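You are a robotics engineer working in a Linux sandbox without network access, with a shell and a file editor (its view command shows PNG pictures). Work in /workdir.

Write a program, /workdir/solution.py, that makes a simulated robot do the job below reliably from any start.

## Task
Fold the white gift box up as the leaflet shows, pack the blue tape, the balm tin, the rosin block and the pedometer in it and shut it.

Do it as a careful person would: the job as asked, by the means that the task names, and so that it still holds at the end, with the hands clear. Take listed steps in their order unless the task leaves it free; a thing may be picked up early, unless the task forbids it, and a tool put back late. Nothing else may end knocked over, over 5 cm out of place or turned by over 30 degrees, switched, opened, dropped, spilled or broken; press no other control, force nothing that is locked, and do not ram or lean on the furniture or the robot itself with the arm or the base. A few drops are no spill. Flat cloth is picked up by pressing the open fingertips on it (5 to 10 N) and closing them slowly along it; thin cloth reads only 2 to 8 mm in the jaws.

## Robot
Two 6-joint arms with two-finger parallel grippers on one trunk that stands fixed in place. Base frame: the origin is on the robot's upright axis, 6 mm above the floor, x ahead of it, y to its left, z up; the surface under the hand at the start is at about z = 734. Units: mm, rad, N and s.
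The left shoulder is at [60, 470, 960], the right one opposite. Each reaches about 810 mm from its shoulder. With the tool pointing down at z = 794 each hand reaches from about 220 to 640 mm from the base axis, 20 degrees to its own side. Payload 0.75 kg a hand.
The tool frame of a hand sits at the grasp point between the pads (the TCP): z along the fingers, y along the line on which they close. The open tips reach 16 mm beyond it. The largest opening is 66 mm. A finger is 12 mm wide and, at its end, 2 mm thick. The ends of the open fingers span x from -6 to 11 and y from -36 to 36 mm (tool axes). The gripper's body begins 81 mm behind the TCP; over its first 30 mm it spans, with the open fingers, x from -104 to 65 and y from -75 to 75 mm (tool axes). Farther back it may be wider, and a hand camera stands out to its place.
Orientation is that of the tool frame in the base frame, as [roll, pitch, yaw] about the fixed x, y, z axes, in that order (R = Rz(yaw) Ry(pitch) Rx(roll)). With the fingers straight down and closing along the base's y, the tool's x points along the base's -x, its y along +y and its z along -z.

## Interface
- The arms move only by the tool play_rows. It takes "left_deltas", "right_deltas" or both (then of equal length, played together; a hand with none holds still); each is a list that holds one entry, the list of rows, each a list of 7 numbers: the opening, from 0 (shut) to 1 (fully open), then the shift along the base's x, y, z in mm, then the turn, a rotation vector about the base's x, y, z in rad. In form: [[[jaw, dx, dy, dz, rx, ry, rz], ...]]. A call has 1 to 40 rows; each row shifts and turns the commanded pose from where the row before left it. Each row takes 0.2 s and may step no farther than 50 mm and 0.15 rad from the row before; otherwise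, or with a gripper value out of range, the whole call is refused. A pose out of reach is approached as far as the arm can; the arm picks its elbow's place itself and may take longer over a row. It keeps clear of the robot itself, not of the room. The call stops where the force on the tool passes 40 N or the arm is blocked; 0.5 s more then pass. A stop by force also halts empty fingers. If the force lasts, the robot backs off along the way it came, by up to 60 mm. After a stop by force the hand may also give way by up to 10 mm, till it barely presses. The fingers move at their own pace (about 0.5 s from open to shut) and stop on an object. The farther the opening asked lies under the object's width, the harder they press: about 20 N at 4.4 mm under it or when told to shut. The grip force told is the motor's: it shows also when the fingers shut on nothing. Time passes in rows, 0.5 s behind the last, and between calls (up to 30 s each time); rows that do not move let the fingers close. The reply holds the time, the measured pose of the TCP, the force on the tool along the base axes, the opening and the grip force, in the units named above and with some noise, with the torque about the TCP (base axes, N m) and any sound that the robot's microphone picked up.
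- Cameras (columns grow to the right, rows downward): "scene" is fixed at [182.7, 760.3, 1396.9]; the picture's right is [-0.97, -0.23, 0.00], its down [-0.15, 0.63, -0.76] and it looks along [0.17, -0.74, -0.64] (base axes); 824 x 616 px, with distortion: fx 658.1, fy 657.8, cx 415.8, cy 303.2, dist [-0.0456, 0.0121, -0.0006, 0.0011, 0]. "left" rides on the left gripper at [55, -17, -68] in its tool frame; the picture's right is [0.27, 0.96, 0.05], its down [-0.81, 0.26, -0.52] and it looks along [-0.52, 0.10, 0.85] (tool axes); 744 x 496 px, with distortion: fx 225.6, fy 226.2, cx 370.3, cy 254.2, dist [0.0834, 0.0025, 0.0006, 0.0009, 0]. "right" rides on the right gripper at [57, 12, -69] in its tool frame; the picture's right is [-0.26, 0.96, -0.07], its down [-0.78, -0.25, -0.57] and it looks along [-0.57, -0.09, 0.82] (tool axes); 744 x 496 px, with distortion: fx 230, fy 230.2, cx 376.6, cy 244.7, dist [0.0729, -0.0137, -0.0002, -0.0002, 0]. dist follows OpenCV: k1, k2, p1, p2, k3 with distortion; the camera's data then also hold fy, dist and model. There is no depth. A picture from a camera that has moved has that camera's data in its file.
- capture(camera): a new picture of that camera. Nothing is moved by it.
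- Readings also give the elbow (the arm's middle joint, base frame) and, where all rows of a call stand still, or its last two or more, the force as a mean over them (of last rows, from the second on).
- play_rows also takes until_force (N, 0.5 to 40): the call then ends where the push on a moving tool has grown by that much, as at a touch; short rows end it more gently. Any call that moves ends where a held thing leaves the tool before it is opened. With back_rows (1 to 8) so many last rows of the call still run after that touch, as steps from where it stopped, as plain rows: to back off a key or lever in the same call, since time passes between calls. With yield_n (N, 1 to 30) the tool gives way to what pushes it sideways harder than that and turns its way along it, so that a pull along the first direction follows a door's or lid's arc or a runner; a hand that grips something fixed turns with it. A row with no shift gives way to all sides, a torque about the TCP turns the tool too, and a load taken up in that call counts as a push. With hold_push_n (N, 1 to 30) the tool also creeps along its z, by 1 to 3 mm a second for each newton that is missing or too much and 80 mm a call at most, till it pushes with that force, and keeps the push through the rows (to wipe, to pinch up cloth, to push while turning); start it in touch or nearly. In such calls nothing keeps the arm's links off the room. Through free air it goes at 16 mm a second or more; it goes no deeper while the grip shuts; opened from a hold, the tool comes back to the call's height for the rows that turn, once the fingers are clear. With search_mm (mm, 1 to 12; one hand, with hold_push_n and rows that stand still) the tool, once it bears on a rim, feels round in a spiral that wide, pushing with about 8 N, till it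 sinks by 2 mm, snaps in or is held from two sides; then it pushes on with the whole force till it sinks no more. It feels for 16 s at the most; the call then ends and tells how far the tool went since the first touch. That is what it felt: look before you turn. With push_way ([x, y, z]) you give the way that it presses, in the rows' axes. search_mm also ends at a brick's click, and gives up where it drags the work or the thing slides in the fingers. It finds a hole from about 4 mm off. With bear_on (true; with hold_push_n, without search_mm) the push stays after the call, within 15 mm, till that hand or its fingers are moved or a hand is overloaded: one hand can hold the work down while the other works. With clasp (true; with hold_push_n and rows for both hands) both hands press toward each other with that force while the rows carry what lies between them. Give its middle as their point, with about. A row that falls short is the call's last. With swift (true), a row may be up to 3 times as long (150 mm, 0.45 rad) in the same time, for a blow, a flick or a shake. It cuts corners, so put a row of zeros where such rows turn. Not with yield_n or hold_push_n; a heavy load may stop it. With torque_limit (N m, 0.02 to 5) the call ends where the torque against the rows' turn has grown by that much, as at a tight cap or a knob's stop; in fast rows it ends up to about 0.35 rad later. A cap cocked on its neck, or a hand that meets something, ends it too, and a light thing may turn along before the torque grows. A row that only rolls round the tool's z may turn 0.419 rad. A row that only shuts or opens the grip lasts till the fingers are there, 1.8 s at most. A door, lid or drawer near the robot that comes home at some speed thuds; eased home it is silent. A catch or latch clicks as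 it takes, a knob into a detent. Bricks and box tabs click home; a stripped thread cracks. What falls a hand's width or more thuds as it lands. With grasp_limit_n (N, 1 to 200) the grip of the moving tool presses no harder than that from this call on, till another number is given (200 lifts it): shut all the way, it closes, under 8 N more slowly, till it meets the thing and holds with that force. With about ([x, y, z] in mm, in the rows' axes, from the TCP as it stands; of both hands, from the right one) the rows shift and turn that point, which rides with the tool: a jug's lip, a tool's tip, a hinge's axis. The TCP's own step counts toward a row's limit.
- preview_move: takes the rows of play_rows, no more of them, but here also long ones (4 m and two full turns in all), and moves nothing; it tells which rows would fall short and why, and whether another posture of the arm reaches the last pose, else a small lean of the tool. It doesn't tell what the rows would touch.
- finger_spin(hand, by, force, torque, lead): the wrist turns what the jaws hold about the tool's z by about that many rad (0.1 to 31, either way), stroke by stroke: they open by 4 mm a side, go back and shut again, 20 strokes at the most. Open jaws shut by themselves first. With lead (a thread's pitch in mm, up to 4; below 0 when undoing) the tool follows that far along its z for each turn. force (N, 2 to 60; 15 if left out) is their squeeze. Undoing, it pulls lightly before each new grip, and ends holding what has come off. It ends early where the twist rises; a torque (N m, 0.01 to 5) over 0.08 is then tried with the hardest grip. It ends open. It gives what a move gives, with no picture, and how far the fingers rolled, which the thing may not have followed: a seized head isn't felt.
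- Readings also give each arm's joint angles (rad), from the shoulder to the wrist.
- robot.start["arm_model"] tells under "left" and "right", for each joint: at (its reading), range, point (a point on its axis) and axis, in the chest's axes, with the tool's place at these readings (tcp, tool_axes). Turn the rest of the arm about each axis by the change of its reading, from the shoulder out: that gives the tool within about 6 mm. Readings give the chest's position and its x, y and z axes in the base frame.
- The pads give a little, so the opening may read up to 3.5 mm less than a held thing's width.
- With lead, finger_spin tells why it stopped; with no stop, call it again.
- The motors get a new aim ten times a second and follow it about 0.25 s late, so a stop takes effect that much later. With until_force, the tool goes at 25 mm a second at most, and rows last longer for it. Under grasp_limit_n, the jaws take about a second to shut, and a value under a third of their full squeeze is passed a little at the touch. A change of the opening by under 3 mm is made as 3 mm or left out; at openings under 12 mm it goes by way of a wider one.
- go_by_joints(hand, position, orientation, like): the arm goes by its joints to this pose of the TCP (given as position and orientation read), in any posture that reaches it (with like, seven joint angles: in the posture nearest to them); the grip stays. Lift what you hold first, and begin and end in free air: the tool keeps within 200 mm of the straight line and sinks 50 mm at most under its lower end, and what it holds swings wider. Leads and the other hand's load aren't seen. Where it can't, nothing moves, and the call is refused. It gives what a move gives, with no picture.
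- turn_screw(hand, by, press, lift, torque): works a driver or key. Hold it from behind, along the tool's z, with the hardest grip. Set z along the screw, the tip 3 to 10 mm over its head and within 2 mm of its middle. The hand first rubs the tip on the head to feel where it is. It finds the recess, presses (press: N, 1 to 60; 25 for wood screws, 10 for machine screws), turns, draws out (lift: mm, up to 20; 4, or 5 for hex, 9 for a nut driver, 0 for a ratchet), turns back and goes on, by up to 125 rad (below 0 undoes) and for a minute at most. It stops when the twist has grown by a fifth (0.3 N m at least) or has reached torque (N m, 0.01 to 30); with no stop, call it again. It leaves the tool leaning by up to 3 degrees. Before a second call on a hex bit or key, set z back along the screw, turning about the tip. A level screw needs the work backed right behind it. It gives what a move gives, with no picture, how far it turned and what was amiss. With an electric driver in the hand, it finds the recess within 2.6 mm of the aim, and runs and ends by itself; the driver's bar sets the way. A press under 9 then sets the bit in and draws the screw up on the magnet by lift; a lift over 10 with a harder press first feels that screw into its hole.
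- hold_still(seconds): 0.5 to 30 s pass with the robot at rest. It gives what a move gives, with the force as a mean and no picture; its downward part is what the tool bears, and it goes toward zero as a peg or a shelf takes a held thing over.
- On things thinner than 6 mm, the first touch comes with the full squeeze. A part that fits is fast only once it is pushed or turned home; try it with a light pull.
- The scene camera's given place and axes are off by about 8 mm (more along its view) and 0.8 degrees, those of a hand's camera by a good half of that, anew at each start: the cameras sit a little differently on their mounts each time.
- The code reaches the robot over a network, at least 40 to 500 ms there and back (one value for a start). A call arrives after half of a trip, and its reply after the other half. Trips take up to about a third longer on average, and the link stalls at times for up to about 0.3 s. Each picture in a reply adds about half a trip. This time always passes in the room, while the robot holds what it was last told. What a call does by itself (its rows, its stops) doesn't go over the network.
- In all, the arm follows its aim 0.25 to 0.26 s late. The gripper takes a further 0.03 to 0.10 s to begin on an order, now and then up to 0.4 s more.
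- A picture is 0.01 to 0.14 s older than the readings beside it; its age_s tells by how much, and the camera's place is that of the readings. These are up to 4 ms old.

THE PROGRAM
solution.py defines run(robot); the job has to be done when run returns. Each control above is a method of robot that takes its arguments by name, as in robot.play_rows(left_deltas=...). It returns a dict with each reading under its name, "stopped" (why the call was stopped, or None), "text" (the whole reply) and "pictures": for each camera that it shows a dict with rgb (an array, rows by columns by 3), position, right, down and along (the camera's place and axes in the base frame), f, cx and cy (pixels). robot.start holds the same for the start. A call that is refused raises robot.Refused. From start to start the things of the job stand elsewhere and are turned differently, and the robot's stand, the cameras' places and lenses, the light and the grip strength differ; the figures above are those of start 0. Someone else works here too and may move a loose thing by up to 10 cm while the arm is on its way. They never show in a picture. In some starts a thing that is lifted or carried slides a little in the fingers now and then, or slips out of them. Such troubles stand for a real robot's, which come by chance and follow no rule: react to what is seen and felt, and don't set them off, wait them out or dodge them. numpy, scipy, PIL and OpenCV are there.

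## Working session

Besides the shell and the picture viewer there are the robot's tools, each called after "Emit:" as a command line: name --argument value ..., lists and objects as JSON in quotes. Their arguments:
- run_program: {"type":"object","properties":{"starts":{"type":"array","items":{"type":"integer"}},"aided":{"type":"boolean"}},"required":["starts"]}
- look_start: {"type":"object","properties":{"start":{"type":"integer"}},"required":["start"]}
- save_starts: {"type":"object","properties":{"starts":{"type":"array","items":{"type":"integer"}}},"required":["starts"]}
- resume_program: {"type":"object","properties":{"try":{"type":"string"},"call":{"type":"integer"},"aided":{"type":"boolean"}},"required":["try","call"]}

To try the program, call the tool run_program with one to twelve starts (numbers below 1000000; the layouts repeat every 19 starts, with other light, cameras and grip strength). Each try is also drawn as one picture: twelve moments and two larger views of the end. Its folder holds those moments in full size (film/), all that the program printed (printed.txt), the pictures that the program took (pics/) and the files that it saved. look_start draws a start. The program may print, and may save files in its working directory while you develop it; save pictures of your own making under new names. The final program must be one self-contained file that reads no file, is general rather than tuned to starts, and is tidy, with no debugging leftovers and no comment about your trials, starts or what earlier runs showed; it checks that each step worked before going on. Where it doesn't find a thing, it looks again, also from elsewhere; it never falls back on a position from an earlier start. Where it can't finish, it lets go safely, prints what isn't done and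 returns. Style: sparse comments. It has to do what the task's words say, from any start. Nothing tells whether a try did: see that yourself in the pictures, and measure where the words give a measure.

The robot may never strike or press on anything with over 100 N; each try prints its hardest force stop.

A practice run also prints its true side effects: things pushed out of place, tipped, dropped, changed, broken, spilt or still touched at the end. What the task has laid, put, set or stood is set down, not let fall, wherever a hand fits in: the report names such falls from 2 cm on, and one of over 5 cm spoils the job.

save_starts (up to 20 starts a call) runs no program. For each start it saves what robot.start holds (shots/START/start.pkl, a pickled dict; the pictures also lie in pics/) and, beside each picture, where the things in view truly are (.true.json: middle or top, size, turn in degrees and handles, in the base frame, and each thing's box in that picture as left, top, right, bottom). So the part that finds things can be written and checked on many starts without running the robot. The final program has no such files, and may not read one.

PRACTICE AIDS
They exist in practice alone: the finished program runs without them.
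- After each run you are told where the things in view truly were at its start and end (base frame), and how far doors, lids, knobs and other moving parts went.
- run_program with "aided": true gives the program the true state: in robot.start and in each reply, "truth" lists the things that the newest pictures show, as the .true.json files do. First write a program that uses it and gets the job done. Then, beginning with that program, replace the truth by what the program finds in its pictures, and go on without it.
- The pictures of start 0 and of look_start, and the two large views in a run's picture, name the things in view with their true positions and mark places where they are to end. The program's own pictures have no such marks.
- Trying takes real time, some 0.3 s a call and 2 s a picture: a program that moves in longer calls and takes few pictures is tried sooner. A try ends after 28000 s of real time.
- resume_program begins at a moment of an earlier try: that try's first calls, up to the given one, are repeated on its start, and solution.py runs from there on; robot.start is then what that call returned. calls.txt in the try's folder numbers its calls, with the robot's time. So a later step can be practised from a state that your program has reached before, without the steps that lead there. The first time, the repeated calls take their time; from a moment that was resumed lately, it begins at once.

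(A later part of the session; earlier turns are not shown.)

```bash
cd /workdir && cp tmp/final_v1.py solution.py && cat src/70_job.py
```

```text
# ---------------------------------------------------------------- the job

# A fold is done once its panel stands at the least angle and its tabs have clicked.
# After tells what angles the stroke usually leaves.
Fold = namedtuple("Fold", "stroke hand panel least after play tabs", defaults=[Folder.stroke, 0])

FRONT = [Fold(Folder.start_side, "left", "left side", 6, {"left side": 13}),
         Fold(Folder.start_side, "right", "right side", 6, {"right side": 10, "left side": 20}),
         Fold(Folder.fold_side, "right", "left side", 68,
              {"left side": 87, "left front ear": -18, "left back ear": -18}),
         Fold(Folder.fold_side, "left", "right side", 68,
              {"right side": 87, "right front ear": -12, "right back ear": -12}),
         Fold(Folder.fold_ear, "right", "left front ear", 76, {"left front ear": 86}),
         Fold(Folder.fold_ear, "right", "right front ear", 76, {"right front ear": 86}),
         Fold(Folder.straighten_side, "right", "left side", 84, {"left side": 87}),
         Fold(Folder.straighten_side, "left", "right side", 84, {"right side": 87}),
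         Fold(Folder.start_front, "left", "front", 14, {"front": 22}),
         Fold(Folder.roll_front, "right", "inner", 80, {"front": 90, "top": 82, "inner": 97}, tabs=2)]
BACK = [Fold(Folder.fold_ear, "left", "left back ear", 76, {"left back ear": 87}),
        Fold(Folder.fold_ear, "left", "right back ear", 76, {"right back ear": 87}),
        Fold(Folder.raise_lid, "left", "back", 30, {"back": 42, "lid": 12}, Folder.tip_and_lift)]
LID = [Fold(Folder.bend, "left", "right wing", 84, {"right wing": 89}),
       Fold(Folder.bend, "left", "left wing", 84, {"left wing": 89, "flap": -18}),
       Fold(Folder.bend, "left", "flap", 62, {"flap": 70, "back": 24})]
SPOTS = (35, 35), (-35, 35), (35, -33), (-35, -33)


class Job(Folder):
    STAGES = {"find_blank": "finding the box", "map_table": "finding the tray", "make_room": "laying the box out",
              "recalibrate": "measuring the box", "fold_front": "folding the sides and the front",
              "fold_back": "folding the back", "fold_lid": "folding the wings and the flap",
              "pack": "packing the goods", "return_tray": "putting the tray back", "shut": "shutting the lid"}

    def crowding(self, P, trays):
        """The cost of having the box's low points P close to other things."""
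        rooms = [self.table.read(self.table.to_things, P)] + [outside(apply(inv(T), P), TRAY) for T in trays]
        return 3 * sum(tight(room.min(), 25) for room in rooms)

    def choices(self, fold):
        return fold.stroke(self, getattr(self, fold.hand), fold.panel)

    def burdens(self, folds, trays, more=()):
        """What makes it hard to do the folds, and more strokes, where the box is."""
        now, P = self.box, self.box.balls()[:, :3]
        yield self.crowding(P[P[:, 2] < self.ground + 20], trays) + 3 * tight(P[:, 0].min() - TRUNK_X, 25)
        yield 3 * tight(self.table.read(self.table.to_edge, now.place[None, :3, 3])[0] - 94, 25)
        for fold in folds:
            if self.box.angles[fold.panel] < fold.least:
                yield self.weigh(*self.choices(fold))[1]
                self.box = self.box.folded(**fold.after)
        for stroke in more:
            yield self.weigh(*stroke())[1]

    def station(self, wish, *work):
        """The place near the wished one with the least burden for the work, and its cost."""
        now, tried = self.box, set()
        best, least = np.zeros(3), np.inf
        straight, slanted = np.array([0 * X, X, Y, Z, -X, -Y, -Z]), np.array([*product((0, 1, -1), repeat=3)])
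        for steps, enough in ((3 * straight, 0.9), (straight, 0.9), (slanted * (1, 4, 1), 3 + len(work[0]) / 5)):
            while least > enough and (fresh := [offset for offset in best + steps if tuple(offset) not in tried]):
                offset = fresh[0]
                tried.add(tuple(offset))
                self.box = Box(shift(*offset[:2] * 10, 0) @ wish @ pose(rot(Z * offset[2] * 0.05)), now.angles)
                if (cost := sum_below(self.burdens(*work), least) + (norm(offset) / 7) ** 2) < least:
                    best, least, place = offset, cost, self.box.place
        self.box = now
        return place, least

    def wish(self, x, y, yaw):
        return level(x, y, self.box.place[2, 3], rad(yaw))

    def bring_box(self, goal, within):
        for _ in range(4):
            mm, angle = gap(self.box.place, goal)
            if max(mm, 200 * angle) < within:
                return
            with self.trial():
                (self.carry if self.box.angles["inner"] > 70 else self.drag)(goal)
            self.observe(("back", "lid") if self.box.angles["back"] > 5 else ())

    def make_ready(self, folds, more=()):
        """Bring the box back where it has strayed far, and shift it where the next stroke would be cramped."""
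        self.bring_box(self.site, 45)
        for _ in range(3):
            now = self.box
            burden, self.box = sum(self.burdens(folds, [self.tray], more)), now
            if burden < 2:
                return
            site, least = self.station(now.place, folds, [self.tray], more)
            if least > burden - 1:
                return
            self.site = site
            self.bring_box(site, 8)

    def move_tray(self, goal):
        def crowded(grip, *_):
            return tight(min(good.distance(grip[:3, 3]) for good in loose), 30) if loose else 0

        loose = [good for good in self.goods if not good.packed]
        for tries in range(4):
            self.find_tray()
            mm, angle = gap(self.tray, goal)
            if max(mm, 100 * angle) < 15 + 6 * tries:
                return
            if loose:
                self.find_goods(loose, self.tray)
            P, along, _ = rim(TRAY - 2, 12, TRAY_FLOOR + 0.5, 30)
            grips = [self.tray @ tool(p, deg(np.arctan2(a[1], a[0]))) for p, a in zip(P, along)]
            grips.sort(key=lambda T: abs(np.cross(T[:3, 3] - self.tray[:3, 3], goal[:3, 3] - self.tray[:3, 3])[2]))
            with self.trial():
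                option, = self.choose(self.pinches(self.right, grips[:10], goal @ inv(self.tray), 22, cost=crowded))
                self.hover(option)
                self.perform(option)
                self.tray = goal
        raise Failed("the tray would not slide")

    def make_room(self):
        wish = self.wish(382, 90, 8)
        self.site, cost = self.station(wish, FRONT, [self.tray])
        site, least = self.station(wish, FRONT, [])
        if cost > least + 2.5:
            self.site, card, outline = site, Box(site).balls()[:, :3], rim(TRAY, 12, 0)[0]

            def unfit(T):
                room = self.table.read(np.minimum(self.table.to_edge, self.table.to_things), apply(T, outline)).min()
                return self.crowding(card, [T]) + tight(room, 30) + norm(T[:2, 3] - (400, -250)) / 300

            places = [shift(x, y, 0) @ self.tray for x in range(-150, 151, 15) for y in range(-360, 0, 15)]
            self.move_tray(min(places, key=unfit))
        self.observe()
        self.bring_box(self.site, 20)

    def recalibrate(self):
        self.survey.new_place(self.box.place)
        self.calibrate_arms()

    def fold(self, folds):
        """Do the first fold that is not as it should be, until all are."""
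        def due(i):
            later = [k for k in range(i + 1, len(folds)) if folds[k].panel == folds[i].panel]
            missed = any(tries[k] >= max(tries[i], 1) for k in later)
            least = max(folds[i].least * (1 - 0.025 * tries[i]), 25 * missed)
            return self.box.angles[folds[i].panel] < least or self.clicks < folds[i].tabs

        names, tries = list(dict.fromkeys(name for fold in folds for name in fold.after)), [0] * len(folds)
        while True:
            self.observe(names)
            if (i := next(filter(due, range(len(folds))), None)) is None:
                return
            fold, self.attempt = folds[i], tries[i]
            if self.attempt == 4:
                raise Failed(f"the {fold.panel} would not fold")
            tries[i] += 1
            self.make_ready([fold])
            with self.trial():
                fold.play(self, *self.choose(*self.choices(fold)))
                self.box = self.box.folded(**fold.after)

    def fold_front(self):
        self.fold(FRONT)

    def fold_back(self):
        self.site, _ = self.station(self.wish(400, 45, 12), BACK, [self.tray])
        self.bring_box(self.site, 15)
        self.fold(BACK)

    def fold_lid(self):
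        self.site, _ = self.station(self.wish(390, 45, 20), LID, [self.tray])
        self.bring_box(self.site, 15)
        self.fold(LID)

    def transfers(self, good, spot):
        """Options that pick a good up and lay it on a spot in the box, with the same lean at both ends."""
        others, lid = [other for other in self.goods if other is not good], self.box.balls(["lid", "flap", "left wing"])

        def jaw(spin):
            return min(OPEN, 16 + (good.width if good.round or spin % 180 else 2 * good.half[1]))

        def tips(spin):
            return apply(good.place @ tool((0, 0, 0), spin), np.outer((-1, 1), Y * (jaw(spin) / 2 + 4)))

        def at_rim(spin):
            beyond = outside(apply(inv(self.tray), tips(spin)), TRAY)
            return beyond.max() > -10 and beyond.min() < 5

        def path(spin, lean, turned):
            L, height = pose(rot(Y * rad(lean))), 7 + at_rim(spin) * (2 + abs(lean) / 10)
            pick = good.place @ tool((0, 0, height), spin) @ L, jaw(spin)
            lay = self.box.place @ tool((*spot, height + CARD / 2), turned) @ L, jaw(spin) - 7
            return [(pick[0] @ shift(0, 0, -70), pick[1]), pick, lay, above(lay, 65)]

        def crowded(spin, *more):
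            T, opening = path(spin, *more)[1]
            B = hand_balls(inv(self.box.place) @ T, opening)
            walls = tight((np.hypot(outside(B, 82), np.maximum(B[:, 2] - WALL, 0)) - B[:, 3]).min(), 9)
            neighbours = sum(tight(other.distance(tips(spin)).min(), 20) for other in others)
            return 2 * (walls + neighbours) + 0.5 * at_rim(spin) + (opening - jaw(90)) / 10

        choices = range(0, 360, 20 if good.round else 90), (0, -15, 15, -25, 25, -35, 35), (0, 90, 180, 270)
        return [option for arm in (self.arms if self.in_box(good) else [self.right])
                for option in options(arm, path, *choices, cost=crowded, avoid=lid, smooth=False)],

    def transfer(self, good, option):
        arm, planned = option.arm, good.place
        self.hover(option)
        if not good.find([good.view, self.look(arm)], self.ground + TRAY_FLOOR):
            raise Failed(f"the {good.name} has moved")
        good.place[:3, :3] = planned[:3, :3]
        _, (A, _), (B, jaw), _ = option.path()
        self.near(arm, A @ shift(0, 0, -26))
        self.work(arm, A)
        if arm.at[2, 3] > A[2, 3] + 8:
            raise Failed(f"a finger did not get past the {good.name}")
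        self.grip(arm, 0)
        width = arm.width
        if not good.width - 7 < width < jaw + 3:
            raise Failed(f"the {good.name} is not in the fingers")
        ways = []
        for t in np.linspace(0, 1, 12):
            p, q = blend(A, B, t)[:3, 3], arm.joints(A) * (1 - t) + arm.joints(B) * t
            R = arm.fk(q + arm.offset)[:3, :3]
            height = np.interp(outside(apply(inv(self.box.place), p), 88), (60, 110), (66, 36))
            tilt = norm(R[:2] @ A[2, :3])
            ways.append(pose(R, p + Z * (height + 35 * tilt)))
        self.move(arm, ways[0])
        self.swing(arm, [arm.joints(T) for T in ways[1:]], 0)
        for step in partial(self.near, arm, B, 10), partial(self.work, arm, B), partial(self.grip, arm, width + 11):
            if abs(arm.width - width) > 6:
                raise Failed(f"the {good.name} has slipped")
            step()
        self.leave(arm, 70)

    def in_box(self, good):
        spot = apply(inv(self.box.place), good.place[:3, 3])[:2]
        return tuple(spot) if outside(spot, 64) < 0 else None

    def free_spot(self):
        taken = [good.packed for good in self.goods if good.packed]
        return max(SPOTS, key=lambda spot: min([55, *(abs(vec(*spot) - other).max() for other in taken)]))

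    def pack(self):
        self.find_goods(self.goods, self.tray)
        for good in self.goods:
            for tries in range(5):
                spot, laid = self.free_spot(), False
                self.observe(("back", "lid"))
                if self.in_box(good):
                    self.find_goods([good], self.box.place)
                else:
                    self.make_ready([], [partial(self.transfers, good, spot)])
                    self.find_goods([good], self.tray, self.box.place)
                with self.trial():
                    self.transfer(good, *self.choose(*self.transfers(good, spot)))
                    laid = True
                self.find_goods([good], self.box.place, self.tray)
                if self.in_box(good) and (laid or tries > 2):
                    good.packed = self.in_box(good)
                    break
            else:
                raise Failed(f"the {good.name} could not be laid in the box")

    def shut(self):
        for tries in range(5):
            self.observe(("back", "lid", "flap"))
            if self.box.angles["back"] + self.box.angles["lid"] > 168:
                return
            if tries == 4:
                raise Failed("the lid would not stay shut")
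            if tries:
                self.fold(LID[:2])
            self.make_ready([], [self.closings])
            with self.trial():
                self.close_lid(*self.choose(*self.closings()))
                self.box = self.box.folded(back=88, lid=93, flap=87)

    def return_tray(self):
        """Put the tray back if it was moved aside, or has been nudged far."""
        home = self.table.tray
        if self.tray is home:
            with suppress(Failed):
                self.find_tray()
            mm, angle = gap(self.tray, home)
            if max(mm, 90 * angle) < 36:
                return
        self.observe(("back", "lid"))
        wishes = [shift(0, mm, 0) @ self.box.place for mm in range(0, 400, 10)]
        wish = min(wishes, key=lambda T: self.crowding(apply(T, GRIDS["floor"]), [home]))
        self.site, _ = self.station(wish, [], [home], [self.closings])
        self.bring_box(self.site, 10)
        self.move_tray(home)
```

```bash
cd /workdir && cat src/00_head.py src/10_arm.py
```

```text
"""Fold a flat mailer box, pack four goods in it and shut it, with two soft arms."""
import re
from collections import namedtuple
from contextlib import contextmanager, suppress
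from functools import partial
from itertools import groupby, product

import cv2
import numpy as np
from scipy import ndimage
from scipy.spatial import cKDTree
from scipy.spatial.distance import cdist
from scipy.spatial.transform import Rotation

X, Y, Z = np.eye(3)
HANDS = ("left", "right")
rad, deg = np.radians, np.degrees


class Failed(Exception):
    """A step could not be done."""


# ---------------------------------------------------------------- geometry

def vec(*v):
    return np.array(v, float)


def norm(v):
    return np.linalg.norm(v, axis=-1)


def unit(v):
    v = np.asarray(v, float)
    return v / np.maximum(norm(v), 1e-9)[..., None]


def rot(w):
    return cv2.Rodrigues(np.asarray(w, float))[0]


def rotvec(R):
    return Rotation.from_matrix(R).as_rotvec()


def pose(R=np.eye(3), p=(0, 0, 0)):
    T = np.eye(4)
    T[:3, :3], T[:3, 3] = R, p
    return T


def shift(*p):
    return pose(p=p)


def twist(x):
    return pose(rot(x[:3]), x[3:6])


def untwist(T):
    return np.r_[rotvec(T[:3, :3]), T[:3, 3]]


def inv(T):
    return pose(T[:3, :3].T, -T[:3, :3].T @ T[:3, 3])


def apply(T, P):
    """Move points by one pose, or each by its own."""
    if T.ndim == 3:
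        return np.einsum("nij,nj->ni", T[:, :3, :3], P) + T[:, :3, 3]
    return np.asarray(P, float) @ T[:3, :3].T + T[:3, 3]


def turn(point, axis, degrees):
    R = rot(np.asarray(axis, float) * rad(degrees))
    return pose(R, point - R @ point)


def level(x, y, z, yaw):
    return pose(rot(Z * yaw), (x, y, z))


def heading(T):
    return np.arctan2(T[1, 0], T[0, 0])


def blend(A, B, t):
    R = rot(rotvec(B[:3, :3] @ A[:3, :3].T) * t) @ A[:3, :3]
    return pose(R, A[:3, 3] + (B[:3, 3] - A[:3, 3]) * t)


def gap(A, B):
    return norm(B[:3, 3] - A[:3, 3]), norm(rotvec(B[:3, :3] @ A[:3, :3].T))


def tool(p, spin=0, lean=(0, 0)):
    """Fingertips at p, pointing down. The jaws close along y turned by spin degrees;
    the hand's body leans toward +x and +y by the two lean angles."""
    return pose(rot(rad([-lean[1], lean[0], 0])) @ rot(Z * rad(spin)) @ rot(Y * np.pi), p)


# ---------------------------------------------------------------- arms

UPPER, FORE, HAND, BEND = 305.85, 300.0, 215.74, 0.19595
TIP = 16.0
OPEN = 66.0
FREE = np.zeros(6)
DEAD_BAND = vec(3, 19, 7, 2.5, 6, 4) * 1e-3
STIFFNESS = vec(300, 265, 227, 78, 37, 30)
SAG = vec(0, -3.4, -2.6, -3, -3, 0) * 1e-3


def lowest_corner(T):
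    return np.r_[np.tanh(T[2, :2] * -8) * (6, 2), 0]


class Arm:
    """Kinematics, calibration and friction model of one arm. Poses are those of the fingertips."""

    busy = False

    def __init__(self, name, start):
        model = start["arm_model"][name]
        self.name = name
        self.side = 1 if name == "left" else -1
        self.shoulder = np.add(model["point"][1], start["chest position"])
        self.limits = np.array(model["range"])[[0, 1, 3, 4, 5, 6]] + [0.07, -0.07]
        self.limits[2], self.limits[4, 0] = (0.42, 2.62), 0.16
        self.offset = np.zeros(6)
        self.read(start)
        self.bracket = inv(self.fk(self.q)) @ camera_pose(start["pictures"][name])
        self.mount = np.zeros(6)
        self.jaw = self.width
        # How each joint lags its aim: by a dead band, by sag under weight, and by a drifting rest.
        self.servo = np.r_[DEAD_BAND, SAG, np.zeros(6)]
        self.servo_cov = np.diag(np.r_[0.2 * DEAD_BAND, SAG * [0, 0.15, 0.4, 1, 1, 0], np.zeros(6)] ** 2)
        self.lose_aim()

    def read(self, reply):
        R = Rotation.from_euler("xyz", reply[self.name + "_orientation"]).as_matrix()
        self.q = self.ik(pose(R, reply[self.name + "_position"]) @ shift(0, 0, TIP))
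        self.width = reply[self.name + "_width"]

    def lose_aim(self):
        self.goal, self.way, self.force, self.synced = self.q, np.zeros(6), FREE, False
        self.aim = self.fk(self.q + self.lag_terms(self.q) @ self.servo)

    def chain(self, q):
        A = rot(Z * q[0])
        elbow = self.shoulder + A @ rot(Y * (q[1] + BEND))[:, 2] * UPPER
        B = A @ rot(Y * (q[1] + q[2]))
        wrist = elbow + B[:, 2] * FORE
        C = B @ rot(Z * q[3])
        R = C @ rot(Y * q[4]) @ rot(Z * q[5])
        axes = np.array([Z, A[:, 1], A[:, 1], B[:, 2], C[:, 1], R[:, 2]])
        points = np.array([self.shoulder, self.shoulder, elbow, wrist, wrist, wrist])
        return pose(R, wrist + R[:, 2] * HAND), axes, points

    def fk(self, q):
        return self.chain(q)[0]

    def ik(self, T):
        w = T[:3, 3] - T[:3, 2] * HAND - self.shoulder
        d = min(norm(w), UPPER + FORE - 1e-3)
        waist, slope = np.arctan2(w[1], w[0]), np.arccos(w[2] / norm(w))
        upper = slope - np.arccos((UPPER ** 2 + d * d - FORE ** 2) / (2 * UPPER * d)) - BEND
        fore = slope + np.arccos((FORE ** 2 + d * d - UPPER ** 2) / (2 * FORE * d))
        M = (rot(Z * waist) @ rot(Y * fore)).T @ T[:3, :3]
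        return vec(waist, upper, fore - upper, np.arctan2(M[1, 2], M[0, 2]),
                   np.arccos(np.clip(M[2, 2], -1, 1)), np.arctan2(M[2, 1], -M[2, 0]))

    def joints(self, T):
        return self.ik(T) - self.offset

    def margin(self, q):
        return min((q - self.limits[:, 0]).min(), (self.limits[:, 1] - q).min())

    @property
    def rest(self):
        return tool((330, 300 * self.side, 1020), -30 * self.side)

    @property
    def gaze(self):
        """The middle of the camera's free view, between the fingertips and the picture's top, in tool-like axes."""
        _, y, z = inv(self.bracket)[:3, 3]
        return self.bracket @ pose(rot(X * (0.78 - np.arctan2(y, z)) / 2) @ rot(Z * -np.pi / 2))

    @property
    def at(self):
        return self.fk(self.q + self.offset)

    @property
    def target(self):
        return self.fk(self.goal + self.offset)

    def lag_terms(self, q):
        T, axes, points = self.chain(q)
        weights = ((2, 7.8, (points[1] + 2 * points[2]) / 3), (3, 7.4, 0.4 * points[2] + 0.6 * points[3]),
                   (6, 7.0, apply(T, (-20, 0, -121))))
        load = sum((np.arange(6) < joints) * (axes * np.cross(middle - points, -Z * weight)).sum(1) / 1000
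                   for joints, weight, middle in weights)
        return np.hstack([np.diag(self.way), np.diag(load), np.eye(6)])

    def strain(self, q, force):
        """How far the joints' goals lie beyond q when the fingertips exert this force and torque (N mm)."""
        T, axes, points = self.chain(q)
        return (np.c_[np.cross(axes, T[:3, 3] - points), axes] / 1000 / STIFFNESS[:, None]) @ force

    @property
    def push(self):
        """The force at the fingertips, from how far the joints are held back."""
        held = self.goal + self.strain(self.goal, self.force) - self.q
        return np.linalg.lstsq(self.strain(self.q, np.eye(6, 3)), held, rcond=None)[0]

    def learn_lag(self, moved):
        self.servo_cov[12:, 12:] += np.eye(6) * (0.0004 + 0.001 * min(moved, 0.5)) ** 2
        sliding = abs(self.way) > 0.99
        H = self.lag_terms(self.q)[sliding]
        miss = (self.ik(self.aim) - self.q)[sliding] - H @ self.servo
        S = H @ self.servo_cov @ H.T + np.eye(len(H)) * 0.0025 ** 2
        gain = self.servo_cov @ H.T @ np.linalg.inv(S)
        self.servo += gain @ miss
        self.servo_cov -= gain @ H @ self.servo_cov

    def aims(self, q, force):
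        """Aims that bring the joints to q; where a joint reverses, its dead band is taken up first."""
        old, new, before = self.goal + self.strain(self.goal, self.force), q + self.strain(q, force), self.way
        self.way = np.clip(before + (new - old) / 0.0004, -1, 1)
        reverses = (abs(self.way - before) * DEAD_BAND).max() > 0.009
        steps = [old, new] if reverses and abs(new - old).max() < 0.05 else [new]
        self.goal, self.force = q, force
        return [self.fk(s + self.lag_terms(s) @ self.servo) for s in steps]

    def row(self, T, jaw):
        A, B = self.aim @ shift(0, 0, -TIP), T @ shift(0, 0, -TIP)
        self.aim, self.jaw = T, jaw
        return np.r_[np.clip(jaw / OPEN, 0, 1), B[:3, 3] - A[:3, 3], rotvec(B[:3, :3] @ A[:3, :3].T)].tolist()

    def line(self, stops, step):
        """Samples along straight lines through stops: a pose, or with it a jaw and a force to exert."""
        last, samples = (self.target, self.jaw, self.force), []
        for stop in stops:
            stop = stop if isinstance(stop, tuple) else (stop,)
            stop += (None, last[1], FREE)[len(stop):]
            stop = stop[0], stop[1], np.r_[stop[2], FREE][:6]
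            mm, angle = gap(last[0], stop[0])
            n = int(max(mm / step, angle / min(0.1, step * 0.02), abs(stop[1] - last[1]) / step / 2,
                        norm((stop[2] - last[2])[:3]) / 4, 0.01) + 0.999)
            samples += [(self.joints(blend(last[0], stop[0], t)), last[1] + (stop[1] - last[1]) * t,
                         last[2] + (stop[2] - last[2]) * t) for t in np.arange(1, n + 1) / n]
            last = stop
        return samples

    def sweep(self, ways, jaw):
        samples = []
        for a, b in zip([self.goal] + ways, ways):
            n = int(max(abs(b - a).max() / 0.11, gap(self.fk(a), self.fk(b))[0] / 28) + 0.99)
            samples += [a + (b - a) * t for t in np.arange(1, n + 1) / max(n, 1)]
        samples = [self.goal] + samples + [ways[-1]]
        samples[-2] = 0.3 * samples[max(-3, -len(samples))] + 0.7 * ways[-1]
        return [(q, jaw, FREE) for q in samples[1:]]


class Rig:
    """Plays joint paths on the robot."""

    def __init__(self, robot):
        self.robot, self.clicks = robot, 0
        self.left, self.right = self.arms = [Arm(name, robot.start) for name in HANDS]

    def play(self, paths, free=True, **options):
        for arm, path in paths.items():
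            if min(arm.margin(q) for q, *_ in path) < min(0, arm.margin(arm.goal)) - 0.02:
                raise Failed(f"a pose is out of the {arm.name} arm's reach")
        began = {arm: arm.goal for arm in paths}
        ahead, last = [], {arm: arm.aim for arm in paths}
        for i in range(max(map(len, paths.values())) + 1):
            now = {arm: path[min(i, len(path) - 1)] for arm, path in paths.items()}
            aims = {arm: arm.aims(*now[arm][::2]) for arm in paths}
            for k in range(-max(map(len, aims.values())), 0):
                last = {arm: a[k] if len(a) >= -k else last[arm] for arm, a in aims.items()}
                ahead.append({arm: (last[arm], now[arm][1]) for arm in paths})
        while ahead:
            ahead = self.send(self.in_short_steps(ahead), options)
        for arm in paths:
            if free and arm.synced:
                arm.learn_lag(abs(arm.goal - began[arm]).max())

    def move(self, arm, *stops, step=12, free=True, **options):
        self.play({arm: arm.line(stops, step)}, free, **options)

    def work(self, arm, *stops, step=3, **options):
        self.move(arm, *stops, step=step, free=False, **options)

    def swing(self, arm, ways, jaw):
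        self.play({arm: arm.sweep(ways, jaw)}, arm.synced)
        if not arm.synced:
            self.sync(arm)

    def settle(self, arm, within=1.5):
        goal = arm.goal
        for _ in range(3):
            if gap(arm.at, arm.target)[0] < within:
                break
            arm.goal = np.where(abs(goal - arm.q) > 0.0015, arm.q, goal)
            self.play({arm: [(goal, arm.jaw, arm.force)]})

    def grip(self, arm, jaw, **options):
        """Shut the jaws at rest; open them with a slight rise, which keeps the robot's aim where it is."""
        q = arm.joints(shift(0, 0, 0.8) @ arm.target) if jaw > arm.jaw else arm.goal
        self.play({arm: [(arm.goal + (q - arm.goal) * t, jaw, arm.force) for t in (0.4, 0.7, 1)]}, False, **options)

    def sync(self, arm):
        self.anchor(arm)
        if arm.synced:
            arm.goal, arm.way = arm.q, np.zeros(6)

    def send(self, aims, options):
        """Play aims and give back those still to do. Card that snaps through in the jaws makes both hands go slack."""
        rows = {arm.name + "_deltas": [[arm.row(*aim[arm]) for aim in aims[:40]]] for arm in aims[0]}
        reply = self.robot.play_rows(**rows, **options)
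        for arm in self.arms:
            arm.read(reply)
        self.clicks += reply["text"].count("click")
        snapped = re.search(r"row (\d+) \(\w+ hand\): the held thing left", reply["text"])
        holders = [arm for arm in self.arms if arm.force[2] < -15]
        slack = any(arm not in aims[0] and norm(reply[arm.name + "_wrist_force"]) < 9 for arm in holders)
        if snapped or (slack and not reply["stopped"]):
            row = int(snapped[1]) if snapped else len(aims[:40])
            rest = [{**{arm: (arm.aim, arm.jaw) for arm in self.arms}, **aim} for aim in aims[row - 1:]]
            for arm in self.arms:
                arm.aim, arm.synced = arm.fk(arm.q), False
                if arm not in holders:
                    self.anchor(arm)
            return [{a: (blend(a.aim, T, t), jaw) for a, (T, jaw) in rest[0].items()} for t in (0.4, 0.7)] + rest
        if reply["stopped"]:
            for arm in self.arms:
                arm.lose_aim()
            raise Failed(f"a move was cut short ({reply['stopped']})")
        for arm in self.arms:
            if f"{arm.name} hand out of reach" in reply["text"]:
                arm.aim, arm.synced = arm.fk(arm.q + arm.lag_terms(arm.q) @ arm.servo), False
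        return aims[40:]

    def anchor(self, arm):
        """Rows are relative, so give the robot one absolute aim. It refuses close to the other hand."""
        T = arm.aim @ shift(0, 0, -TIP)
        angles = Rotation.from_matrix(T[:3, :3]).as_euler("xyz")
        try:
            arm.read(self.robot.go_by_joints(hand=arm.name, position=T[:3, 3].tolist(), orientation=angles.tolist()))
            arm.synced = True
        except self.robot.Refused:
            arm.synced = False

    def in_short_steps(self, aims):
        steps, last = [], {arm: arm.aim for arm in self.arms}
        for aim in aims:
            n = int(max((gap(last[arm], T) / vec(42, 0.145)).max() for arm, (T, _) in aim.items())) + 1
            steps += [{arm: (blend(last[arm], T, (i + 1) / n), jaw) for arm, (T, jaw) in aim.items()} for i in range(n)]
            last = {arm: T for arm, (T, _) in aim.items()}
        return steps

    def dwell(self, seconds):
        self.robot.hold_still(seconds=seconds)
```

```bash
cd /workdir && cat src/45_room.py; cat tmp/s29.py; cat tmp/s31.py; cat tmp/l.sh; ls runs | tail -20
```

```text
# ---------------------------------------------------------------- planning

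# Balls (x, y, z, radius) that cover a hand and one finger, measured from the fingertips.
PALM = np.array([(x, y, -104, 17) for x in (-14, 14) for y in (-62, -31, 0, 31, 62)]
                + [(56, 0, -98, 20), (-86, 0, -133, 29), (-50, 0, -128, 24)]
                + [(0, 0, -140, 36), (0, 0, -180, 34), (0, 0, -216, 40)], float)
FINGER = np.array([(0, 2, -7, 6), (0, 5, -19, 9), (-9, 7, -34, 9), (9, 7, -34, 9), (-15, 11, -52, 12),
                   (15, 11, -52, 12), (-19, 15, -74, 15), (19, 15, -74, 15)], float)


def hand_balls(T, jaw):
    finger = FINGER + (0, jaw / 2, 0, 0)
    hand = np.vstack([finger, finger * (1, -1, 1, 1), PALM])
    return np.c_[apply(T, hand[:, :3]), hand[:, 3]]


def balls(arm, q, jaw):
    T, _, points = arm.chain(q + arm.offset)
    forearm = [np.r_[points[3] + (points[2] - points[3]) * t, 36] for t in (0.2, 0.4, 0.6, 0.8)]
    return np.vstack([hand_balls(T, jaw), forearm])


def clearance(A, B):
    return (cdist(A[:, :3], B[:, :3]) - A[:, 3:] - B[:, 3]).min() if len(B) else 999.0


def tight(room, wanted):
    """A cost that is 0 with the wanted room, 1 with none, and steep beyond."""
    return max(0, 1 - room / wanted) ** 2


def sum_below(terms, limit):
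    total = 0
    for term in terms:
        total += term
        if total >= limit:
            break
    return total


def above(stop, height):
    return shift(0, 0, height) @ stop[0], stop[1]


class Option:
    """One way for an arm to do a stroke. path() gives its (pose, jaw, force) stops, and actions between them."""

    def __init__(self, arm, path, cost, step=4, avoid=(), upright=1.0, smooth=True):
        self.arm, self.path, self.step, self.avoid = arm, path, step, avoid
        self.stops = [stop for stop in path() if not callable(stop)]
        self.q = np.array([arm.joints(stop[0]) for stop in self.stops])
        margin, turns = arm.margin(self.q), abs(np.diff(self.q, axis=0)).max(initial=0)
        self.cost = cost + tight(margin, 0.16) + 200 * max(0, -margin) + 4 * smooth * max(0, turns - 0.7) ** 2
        self.cost += max(0, abs(self.q[:, 3]).max() - 1.3) + upright * np.mean([1 + s[0][2, 2] for s in self.stops])


def options(arm, path, *choices, cost=lambda *choice: 0, **traits):
    return [Option(arm, partial(path, *choice), cost(*choice), **traits) for choice in product(*choices)]


class Planner(Rig):
    """Chooses postures and free paths that keep clear of the robot, the room and the box."""

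    def __init__(self, robot):
        super().__init__(robot)
        self.box, self.ground, self.things = None, 750.0, np.zeros((0, 4))

    def other(self, arm):
        return self.arms[arm is self.left]

    def body(self, arm):
        return balls(arm, arm.q, arm.width)

    def room(self, B):
        trunk = np.maximum(B[:, 0] - TRUNK_X, B[:, 2] - TRUNK_Z) - B[:, 3]
        table = (B[:, 2] - B[:, 3] - self.ground)[B[:, 3] > 15]
        bases = np.array([np.r_[arm.shoulder - Z * 90, 135] for arm in self.arms])
        return min(trunk.min(), table.min() + 8, clearance(B, self.things), clearance(B, bases))

    def rate(self, options, keep=30):
        """The best of the options, with the cost of nearness to the room added."""
        best = sorted(options, key=lambda o: o.cost)[:2 * keep]
        for option in best:
            option.balls = np.vstack([balls(option.arm, q, stop[1]) for q, stop in zip(option.q, option.stops)])
            option.cost += 2 * tight(self.room(option.balls), 16)
            option.cost += tight(clearance(option.balls[option.balls[:, 3] > 8], option.avoid), 16)
        return sorted(best, key=lambda o: o.cost)[:keep]

    def choose(self, *lists, limit=4):
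        choice, cost = self.weigh(*lists)
        if cost > limit:
            raise Failed("there is no room for the hands")
        return choice

    def route(self, arm, T, jaw):
        """Joint waypoints to T through free air, or None."""
        q, other = arm.joints(T), self.body(self.other(arm))
        card = self.box.balls() if self.box else np.zeros((0, 4))

        def room(q):
            B = balls(arm, q, max(jaw, arm.jaw))
            return min(self.room(B), clearance(B, other), clearance(B, card), B[0, 2] - self.ground, 20)

        def over(T, height, back):
            away = unit((arm.shoulder - T[:3, 3]) * (0.3, 1, 0)) * back
            q = arm.joints(shift(*away[:2], max(0, self.ground + height - T[2, 3])) @ T)
            return np.clip(q, *arm.limits.T)

        if clearance(balls(arm, q, jaw), other) < 0:
            return None
        needed, best = min(room(arm.goal), room(q)) - 3, (-np.inf, None)
        for back, height in product((0, 50, 110, 170), (0, 70, 110, 160, 220, 290)):
            ways = [arm.goal, over(arm.target, height, back), over(T, height, back), q]
            free = min(room(a + (b - a) * t) for a, b in zip(ways, ways[1:])
                       for t in np.linspace(0, 1, int((abs(b - a) * (25, 25, 20, 8, 10, 5)).max()) + 2))
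            best = max(best, (free, ways[1:]), key=lambda b: b[0])
            if free >= needed:
                break
        return best[1] if best[0] >= min(needed, 2) else None

    def goto(self, arm, T, jaw):
        other = self.other(arm)
        ways = self.route(arm, T, jaw)
        if not other.busy and (not ways or clearance(balls(arm, ways[-1], jaw), self.body(other)) < 25):
            self.swing(other, self.route(other, other.rest, other.jaw) or [other.goal], other.jaw)
            ways = self.route(arm, T, jaw)
        if not ways:
            raise Failed(f"the {arm.name} hand has no free way")
        self.swing(arm, ways, jaw)

    def weigh(self, *lists):
        """The best option of one list, or the best pair from two lists for the two arms, and its cost."""
        cost, choice = np.inf, None
        for some in sorted(product(*map(self.rate, lists)), key=lambda some: sum(o.cost for o in some)):
            total = sum(o.cost for o in some)
            if total >= cost:
                break
            total += tight(clearance(some[0].balls, some[1].balls), 16) if len(some) > 1 else 0
            if total < cost:
                cost, choice = total, some
        return choice, cost

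    def near(self, arm, T, short=0):
        """Go straight toward T in free air, and stop that short of it."""
        self.move(arm, blend(T, arm.target, short / max(gap(T, arm.target)[0], short, 1)))
        self.settle(arm)

    def leave(self, arm, height=60):
        self.work(arm, shift(0, 0, height) @ arm.target, step=12)
        self.release(arm)

    def release(self, arm):
        arm.busy = False
        self.sync(arm)

    def park(self, arm):
        self.goto(arm, arm.rest, OPEN)

    def let_go(self):
        """Set down what a hand carries, and lift both hands clear."""
        for arm in self.arms:
            if arm.busy:
                if arm.jaw == 0 and arm.width > 15:
                    with suppress(Failed, self.robot.Refused):
                        self.work(arm, shift(0, 0, self.ground + 11 - arm.at[2, 3]) @ arm.at)
                with suppress(Failed, self.robot.Refused):
                    self.work(arm, (arm.at, arm.width + 12 * (arm.width > 1)), grasp_limit_n=200)
                    self.work(arm, shift(0, 0, max(5, self.ground + 75 - arm.at[2, 3])) @ arm.at, step=8)
                self.release(arm)

    @contextmanager
    def trial(self):
        try:
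            yield
        except (Failed, self.robot.Refused):
            self.let_go()
exec(open('/workdir/dev/lib.py').read())
j=load_ck('/workdir/runs/089_start217/ck_727.pkl'); (o,t),c=j.weigh(*j.closings()); a=j.left
bases=np.array([np.r_[arm.shoulder - Z * 90, 135] for arm in j.arms])
for q,s in zip(o.q,o.stops):
    B=balls(a,q,s[1]); d=cdist(B[:,:3],bases[:1,:3])[:,0]-135-B[:,3]
    print(s[0][:3,3],q.round(2),'wrist',a.chain(q)[2][3],'base',d.min().round(),B[d.argmin()],'table',((B[:,2]-B[:,3]-j.ground)[B[:,3]>15]).min().round(),'leaflet',round(clearance(B,j.things)))
print(a.shoulder)
import glob,re,numpy as np
rows=[]; other={}
for f in sorted(glob.glob('/workdir/runs/0[789]*/log.txt')):
    L=open(f).read().splitlines(); cur=None; box=None; name=None
    for l in L:
        m=re.search(r'(see|glance) \((\d+),(-?\d+),(-?\d+)\)',l)
        if m: box=np.array(m.groups()[1:],float)
        m=re.search(r'===== (\w+)',l)
        if m:
            name=m[1]; cur=None
            if name=='roll_front' and f[14:17]>='079': cur=[f[14:26],box,re.search(r'\[(-?\d+,-?\d+)\]',l)[1],[]]; rows.append(cur)
        m=re.search(r' r\(.*\)(\d+)$',l)
        if m and cur: cur[3].append(int(m[1]))
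        if f[14:17]>='079':
            for h,v in re.findall(r' ([lr])\(\S+\)(\d+)',l): other.setdefault((name,h),{}).setdefault(f,[]).append(int(v))
o=[]
for r,b,opt,F in rows:
    a=np.radians(b[2]); p=b[:2]+83*np.array([np.sin(a),-np.cos(a)]); o.append((round(np.hypot(p[0]-60,p[1]+470)),r[-3:],b.astype(int).tolist(),opt,sorted(F)[-3:]))
for x in sorted(o): print(*x)
for k,v in other.items(): print(k,sorted(max(x) for x in v.values())[-5:])
awk -v a=$2 -v b=$3 '{n=substr($1,2)+0; if(n>=a&&n<=b) print}' runs/$1/log.txt | grep -v "${4:-ZZZ}" | sed -E 's/Ls=.* (B=.*)\|/\1|/' | cut -c1-150 | tr -s ' '
085_start94
086_start94
087_start81
088_start209
088_start210
088_start211
088_start212
088_start213
088_start214
088_start215
088_start216
088_start217
088_start218
088_start219
088_start220
089_start213
089_start215
089_start217
089_start218
089_start219
```

```bash
cd /workdir && cat dev/lib.py | head -60; python3 tmp/s29.py; ls runs/089_start217 | head -50; sh tmp/l.sh 089_start217 715 760
```

```text
import glob, pickle, numpy as np
exec(''.join(open(f).read() for f in sorted(glob.glob('/workdir/src/*.py'))))
np.set_printoptions(precision=1,suppress=True,linewidth=200)
def start(s): return pickle.load(open(f'/workdir/shots/{s}/start.pkl','rb'))
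import json
def truth(s):
    tr={}
    for f in glob.glob(f'/workdir/shots/{s}/pics/*.true.json'):
        for t in json.load(open(f))['things']: tr[t['name']]=t
    tr.setdefault('gift goods tray',dict(centre=[503,-223,tr['white gift box']['centre'][2]+4],yaw=0))
    return tr
def views(run):
    d=pickle.load(open(f'/workdir/runs/{run}/views.pkl','rb')); o=[]
    for v in d['views']:
        w=View.__new__(View); w.__dict__.update(v); w.rgb=cv2.imdecode(v['rgb'],1).astype(np.float32); w.red=w.rgb[...,0]; o.append(w)
    return d['box'],o
def calibrated(run):
    B,vs=views(run); col={}
    for v in vs:
        a,b=(v.at(v.rgb,apply(B,BLANK[0]+BLANK[2]*o)) for o in (-8,12)); lit=(a[:,0]>1.15*b[:,0])&(b[:,1]>70)
        col.setdefault(v.name,[]).extend(zip(a[lit],b[lit]))
    for v in vs: p=np.array(col[v.name]); v.calibrate(v.camera,*np.median(p/p[...,1:2],0))
    return B,vs
def drawmap(t,extra=()):
    im=np.zeros((*t.SIZE,3),np.uint8); im[t.to_edge>0]=(90,160,90); im[t.to_things<0]=(220,220,220)
    px=lambda P:np.int32((P[:,:2]-t.CORNER)/t.CELL)[:,::-1].copy()
    if t.tray is not None: cv2.polylines(im,[px(apply(t.tray,rim(TRAY,12,0)[0]))],True,(0,255,255))
    for P in extra: cv2.polylines(im,[px(P)],True,(0,0,255))
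    return im[::-1,::-1]
OUT=np.insert(np.array(HALF_OUTLINE),2,0,1); OUT=np.vstack([OUT,OUT[::-1]*(-1,1,1)])
import io, zlib, os
def load_ck(f):
    class Up(pickle.Unpickler):
        def persistent_load(s,k): return None if k=='spy' else globals()[k]
    j=Up(io.BytesIO(zlib.decompress(open(f,'rb').read()))).load()[0]; return j
def table_of(s):
    fs=[f for f in glob.glob('/workdir/runs/*/ck_[0-9]*.pkl') if int(f.split('start')[1].split('/')[0])%19==s%19]
    if fs: return load_ck(max(fs)).table
    if os.path.exists(f'/workdir/runs/060_start{s}'): B,vs=calibrated(f'060_start{s}'); return Table(vs,B)
    tr=truth(s); t=Table.__new__(Table); t.z=tr['white gift box']['centre'][2]-1.5; at=lambda n:level(*tr[n]['centre'][:2],t.z,rad(tr[n]['yaw']))
    t.cells=np.insert(np.moveaxis(np.indices(t.SIZE),0,-1)*t.CELL+t.CORNER,2,t.z,-1); t.tray=at('gift goods tray'); t.to_edge=np.full(t.SIZE,99.)
    foot=outside(apply(inv(at('gift box leaflet')@shift(0,60,0)),t.cells),vec(215,132))<0 if 'gift box leaflet' in tr else outside(apply(inv(at('white gift box')@shift(362,100,0)),t.cells),vec(132,215))<0
    t.to_things=t.depth(~foot); t.leaflet=t.leaning_sheet(t.cells[foot]); return t
import functools
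@functools.lru_cache(None)
def sums(run):
    f=f'/workdir/runs/{run}/sums.pkl'
    if not os.path.exists(f): pickle.dump({int(cv2.imread(p).sum()):p for p in glob.glob(f'/workdir/runs/{run}/pics/*.png')},open(f,'wb'))
    return pickle.load(open(f,'rb'))
def mkbox(d): return d and Box(d['place'],d['angles'])
def records(run):
    out=[]
    for r in pickle.load(open(f'/workdir/runs/{run}/data.pkl','rb')):
        r.update(run=run,prior=mkbox(r['prior']),true=mkbox(r['true']),est=mkbox(r['est']),kind=r['kind'].strip()); out.append(r)
    return out
def rviews(r):
    vs=[]
    for raw,cal in r['views']:
        f=sums(r['run'])[raw['rgb']]; v=View({**raw,'rgb':cv2.imread(f)[...,::-1]}); v.calibrate(*cal); v.file=f; vs.append(v)
    return vs
[334.2 310.4 771.3] [ 0.1  0.7  2.4 -1.6  1.2  1.6] wrist [296.  504.5 842.9] base 65.0 [295.6 509.7 845.2  40. ] table -12.0 leaflet 101
[336.3 299.8 793.9] [ 0.1  0.6  2.5 -1.6  1.2  1.5] wrist [298.  494.  865.5] base 64.0 [297.6 499.1 867.7  40. ] table 11.0 leaflet 106
[341.2 274.2 847.5] [-0.   0.4  2.5 -1.6  1.2  1.3] wrist [303.  468.3 919.2] base 73.0 [302.6 473.5 921.4  40. ] table 64.0 leaflet 125
[361.4 170.4 910.3] [-0.5  0.1  2.3 -1.5  0.7  0.6] wrist [ 325.7  340.1 1028.7] base 155.0 [ 290.5  363.1 1075.2   36. ] table 157.0 leaflet 164
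[371.6 117.7 881.2] [-0.6  0.2  2.1 -1.3  0.5  0.3] wrist [ 337.9  268.5 1023.1] base 181.0 [ 271.2  323.4 1110.4   36. ] table 144.0 leaflet 154
[375.1  99.5 841. ] [-0.7  0.4  2.  -1.2  0.4  0.2] wrist [343.7 233.9 999.3] base 188.0 [ 251.   317.7 1132.8   36. ] table 117.0 leaflet 138
[377.8  85.7 831.6] [-0.8  0.4  1.9 -0.8  0.4 -0.2] wrist [ 349.2  201.9 1004.3] base 198.0 [ 255.6  296.1 1130.1   36. ] table 120.0 leaflet 137
[379.7  76.  823.7] [-0.8  0.5  1.8 -0.5  0.5 -0.5] wrist [ 354.3  172.5 1008.7] base 204.0 [ 226.8  308.2 1164.8   36. ] table 124.0 leaflet 135
[381.   69.3 814.1] [-0.8  0.5  1.7 -0.3  0.6 -0.7] wrist [ 358.9  145.2 1009.2] base 207.0 [ 231.7  291.1 1156.    36. ] table 125.0 leaflet 133
[376.6  92.  808.3] [-0.8  0.5  1.6 -0.1  0.7 -0.9] wrist [ 360.5  136.4 1014.1] base 209.0 [ 232.1  286.7 1155.3   36. ] table 134.0 leaflet 134
[376.8  90.7 804.4] [-0.8  0.5  1.8 -0.4  0.5 -0.6] wrist [354.6 170.2 998.1] base 203.0 [ 230.4  303.7 1158.5   36. ] table 114.0 leaflet 129
[377.2  88.5 800.4] [-0.8  0.5  1.9 -1.   0.4 -0. ] wrist [348.8 203.6 974. ] base 191.0 [ 263.2  290.2 1110.5   36. ] table 90.0 leaflet 122
[ 60.2 470.1 960.2]
calls.txt
ck_145.pkl
ck_170.pkl
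ck_193.pkl
ck_234.pkl
ck_257.pkl
ck_296.pkl
ck_316.pkl
ck_334.pkl
ck_354.pkl
ck_379.pkl
ck_406.pkl
ck_427.pkl
ck_447.pkl
ck_473.pkl
ck_499.pkl
ck_517.pkl
ck_543.pkl
ck_568.pkl
ck_594.pkl
ck_601.pkl
ck_623.pkl
ck_646.pkl
ck_669.pkl
ck_692.pkl
ck_720.pkl
ck_727.pkl
ck_739.pkl
ck_745.pkl
ck_758.pkl
ck_764.pkl
ck_776.pkl
data.pkl
film
film.png
log.txt
pics
printed.txt
solution.py
#715 r(1,-99,42.0)e(1,-0,0)w0F(0,1,-0)14
#716 r(0,-90,42.0)e(0,-0,-0)w0F(-1,-1,0)15
#717 r(1,-90,42.3)e(1,-0,0)w0F(-1,-1,0)2
#717 [ stopped in row 38 (left hand): the force on the tool passed its limit at 43 N (the readings are from after the stop); the commanded pose is 
#717 >> !#717 a move was cut short (stopped in row 38 (left hand): the force on the tool !
#717 trial > shut > close_lid > hover > goto > swing > play > send
#718 r(1,-90,42.3)e(0,0,0)w0F(0,0,-0)2
#719 r(-0,-91,68.7)e(-1,-1,-5)w0F(-1,-2,3)18
#727 see (390,24,10) B=17 lid=10 Lw=90 Rw=88 flap=69 | err [-0. -0.6] 0.6 I-3 q 538 270 573
#731 see (390,24,11) B=17 lid=10 Lw=90 Rw=88 flap=69 | err [ 0.1 -0.2] 0.5 I-3 q 544 275 581
#731 >> [390,34,8 c3.2]
#731 4s
#731 ===== closings cost 3.38 | l j2 0.12 room -4 [0,0] | r j1 0.43 room 58 [0,0,48] | apart 109
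#733 glance (390,24,11) B=17 lid=9 Lw=91 Rw=88 flap=69 | err [-0.2 0.4] 0.3 I-3 q 93 60 100
#734 r(0,-99,42.4)e(0,0,0)w0F(1,0,-1)14
#735 r(1,-89,42.3)e(1,0,0)w0F(-1,-0,0)16
#736 r(1,-89,42.2)e(1,0,0)w0F(-1,-0,1)2
#736 [ stopped in row 36 (left hand): the force on the tool passed its limit at 44 N (the readings are from after the stop); the commanded pose is 
#736 >> !#736 a move was cut short (stopped in row 36 (left hand): the force on the tool !
#736 trial > shut > close_lid > hover > goto > swing > play > send
#737 r(1,-89,42.2)e(-0,-0,-0)w0F(-0,-0,0)2
#738 r(-0,-90,69.1)e(-1,-1,-4)w0F(-1,-3,3)17
#745 see (390,24,10) B=16 lid=10 Lw=90 Rw=88 flap=69 | err [-0.1 -0.7] 0.5 I-3 q 538 286 575
#749 see (390,24,11) B=16 lid=10 Lw=90 Rw=88 flap=69 | err [-0.1 -0.5] 0.4 I-3 q 551 281 582
#749 >> [390,33,8 c3.3]
#749 3s
#749 ===== closings cost 3.50 | l j2 0.12 room -4 [0,0] | r j1 0.43 room 58 [0,0,48] | apart 109
#751 glance (390,24,11) B=17 lid=10 Lw=91 Rw=89 flap=69 | err [0.8 0.6] 0.6 I-3 q 97 60 102
#752 r(1,-100,43.2)e(1,-1,1)w0F(1,3,-1)14
#753 r(1,-100,41.9)e(1,-1,-0)w0F(-0,0,-0)5
#754 r(-1,-89,41.4)e(-1,0,-1)w0F(0,-0,0)14
#755 r(-1,-89,41.4)e(-1,0,-1)w0F(0,-0,1)1
#755 [ stopped in row 36 (left hand): the force on the tool passed its limit at 43 N (the readings are from after the stop); the commanded pose is 
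#755 >> !#755 a move was cut short (stopped in row 36 (left hand): the force on the tool !
#755 trial > shut > close_lid > hover > goto > swing > play > send
#756 r(-1,-89,41.4)e(0,0,0)w0F(-0,-0,0)3
#757 r(-2,-90,69.7)e(-1,-1,-4)w0F(-1,-2,2)17
```

```bash
cd /workdir && python3 tmp/s31.py | cut -c1-150
```

```text
547 64/ [340, 81, 2] -90,0 [21, 32, 33]
555 215 [340, 90, 3] -90,0 [28, 30, 32]
555 219 [357, 71, 10] -90,0 [30, 32, 34]
557 57/ [355, 76, 9] -90,0 [32, 33, 33]
561 63/ [380, 64, 9] -90,0 [28, 30, 33]
562 66/ [352, 85, 8] -90,12 [14, 16, 26]
566 213 [377, 69, 11] -90,12 [19, 20, 28]
567 60/ [388, 68, 7] -90,12 [29, 31, 35]
567 66/ [356, 88, 8] -90,12 [30, 35, 35]
567 77/ [350, 91, 9] -90,12 [29, 31, 33]
567 94/ [357, 89, 7] -90,12 [31, 32, 33]
573 62/ [353, 97, 8] -90,12 [32, 32, 34]
573 71/ [368, 88, 8] -90,12 [12, 14, 26]
573 71/ [368, 88, 8] -90,12 [27, 29, 31]
573 72/ [387, 81, 2] -90,12 [28, 28, 29]
573 80/ [359, 100, 2] -90,12 [30, 31, 31]
573 91/ [385, 81, 4] -90,12 [26, 28, 30]
574 66/ [350, 101, 8] -90,12 [34, 34, 40]
574 87/ [367, 93, 5] -90,12 [34, 34, 36]
577 66/ [380, 83, 9] -90,12 [31, 34, 39]
578 81/ [386, 76, 12] -90,12 [31, 32, 32]
579 218 [367, 97, 7] -90,12 [33, 36, 39]
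580 70/ [383, 80, 13] -90,12 [16, 23, 28]
580 84/ [369, 92, 11] -90,12 [29, 32, 33]
582 67/ [387, 81, 12] -90,12 [28, 33, 36]
582 70/ [385, 80, 13] -90,12 [29, 31, 35]
582 86/ [394, 74, 13] -90,12 [26, 27, 33]
585 70/ [384, 84, 14] -90,12 [28, 32, 37]
585 70/ [384, 84, 14] -90,12 [29, 33, 35]
585 75/ [360, 109, 6] -90,12 [29, 31, 33]
585 92/ [390, 88, 7] -90,12 [28, 31, 32]
586 74/ [386, 87, 11] -90,12 [19, 20, 25]
586 88/ [392, 87, 8] -90,12 [32, 33, 34]
587 217 [365, 107, 8] -90,12 [36, 37, 38]
595 90/ [377, 111, 6] -90,12 [32, 33, 35]
596 78/ [388, 99, 10] -90,12 [29, 30, 33]
('holds', 'l') [24, 24, 25, 25, 27]
('holds', 'r') [28, 29, 29, 29, 31]
('start_side', 'r') [34, 34, 35, 36, 37]
('start_side', 'l') [33, 34, 34, 34, 35]
('fold_side', 'l') [29, 29, 29, 29, 29]
('fold_side', 'r') [33, 33, 33, 33, 33]
('fold_ear', 'l') [29, 29, 30, 30, 30]
('fold_ear', 'r') [35, 36, 36, 36, 36]
('straighten_side', 'l') [27, 28, 28, 29, 29]
('straighten_side', 'r') [33, 34, 34, 35, 35]
('start_front', 'r') [27, 27, 27, 28, 29]
('start_front', 'l') [36, 36, 37, 37, 38]
('roll_front', 'l') [27, 28, 28, 28, 28]
('roll_front', 'r') [37, 38, 39, 39, 40]
('pinches', 'r') [29, 29, 30, 31, 32]
('raise_lid', 'l') [18, 18, 19, 19, 20]
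('raise_lid', 'r') [26, 26, 28, 29, 35]
('bend', 'r') [35, 35, 36, 36, 37]
('bend', 'l') [22, 22, 23, 23, 23]
('transfers', 'r') [28, 28, 28, 29, 29]
('closings', 'r') [24, 24, 26, 26, 26]
('closings', 'l') [20, 21, 21, 31, 32]
('pinches', 'l') [16, 18, 22, 23, 27]
('transfers', 'l') [25]
```

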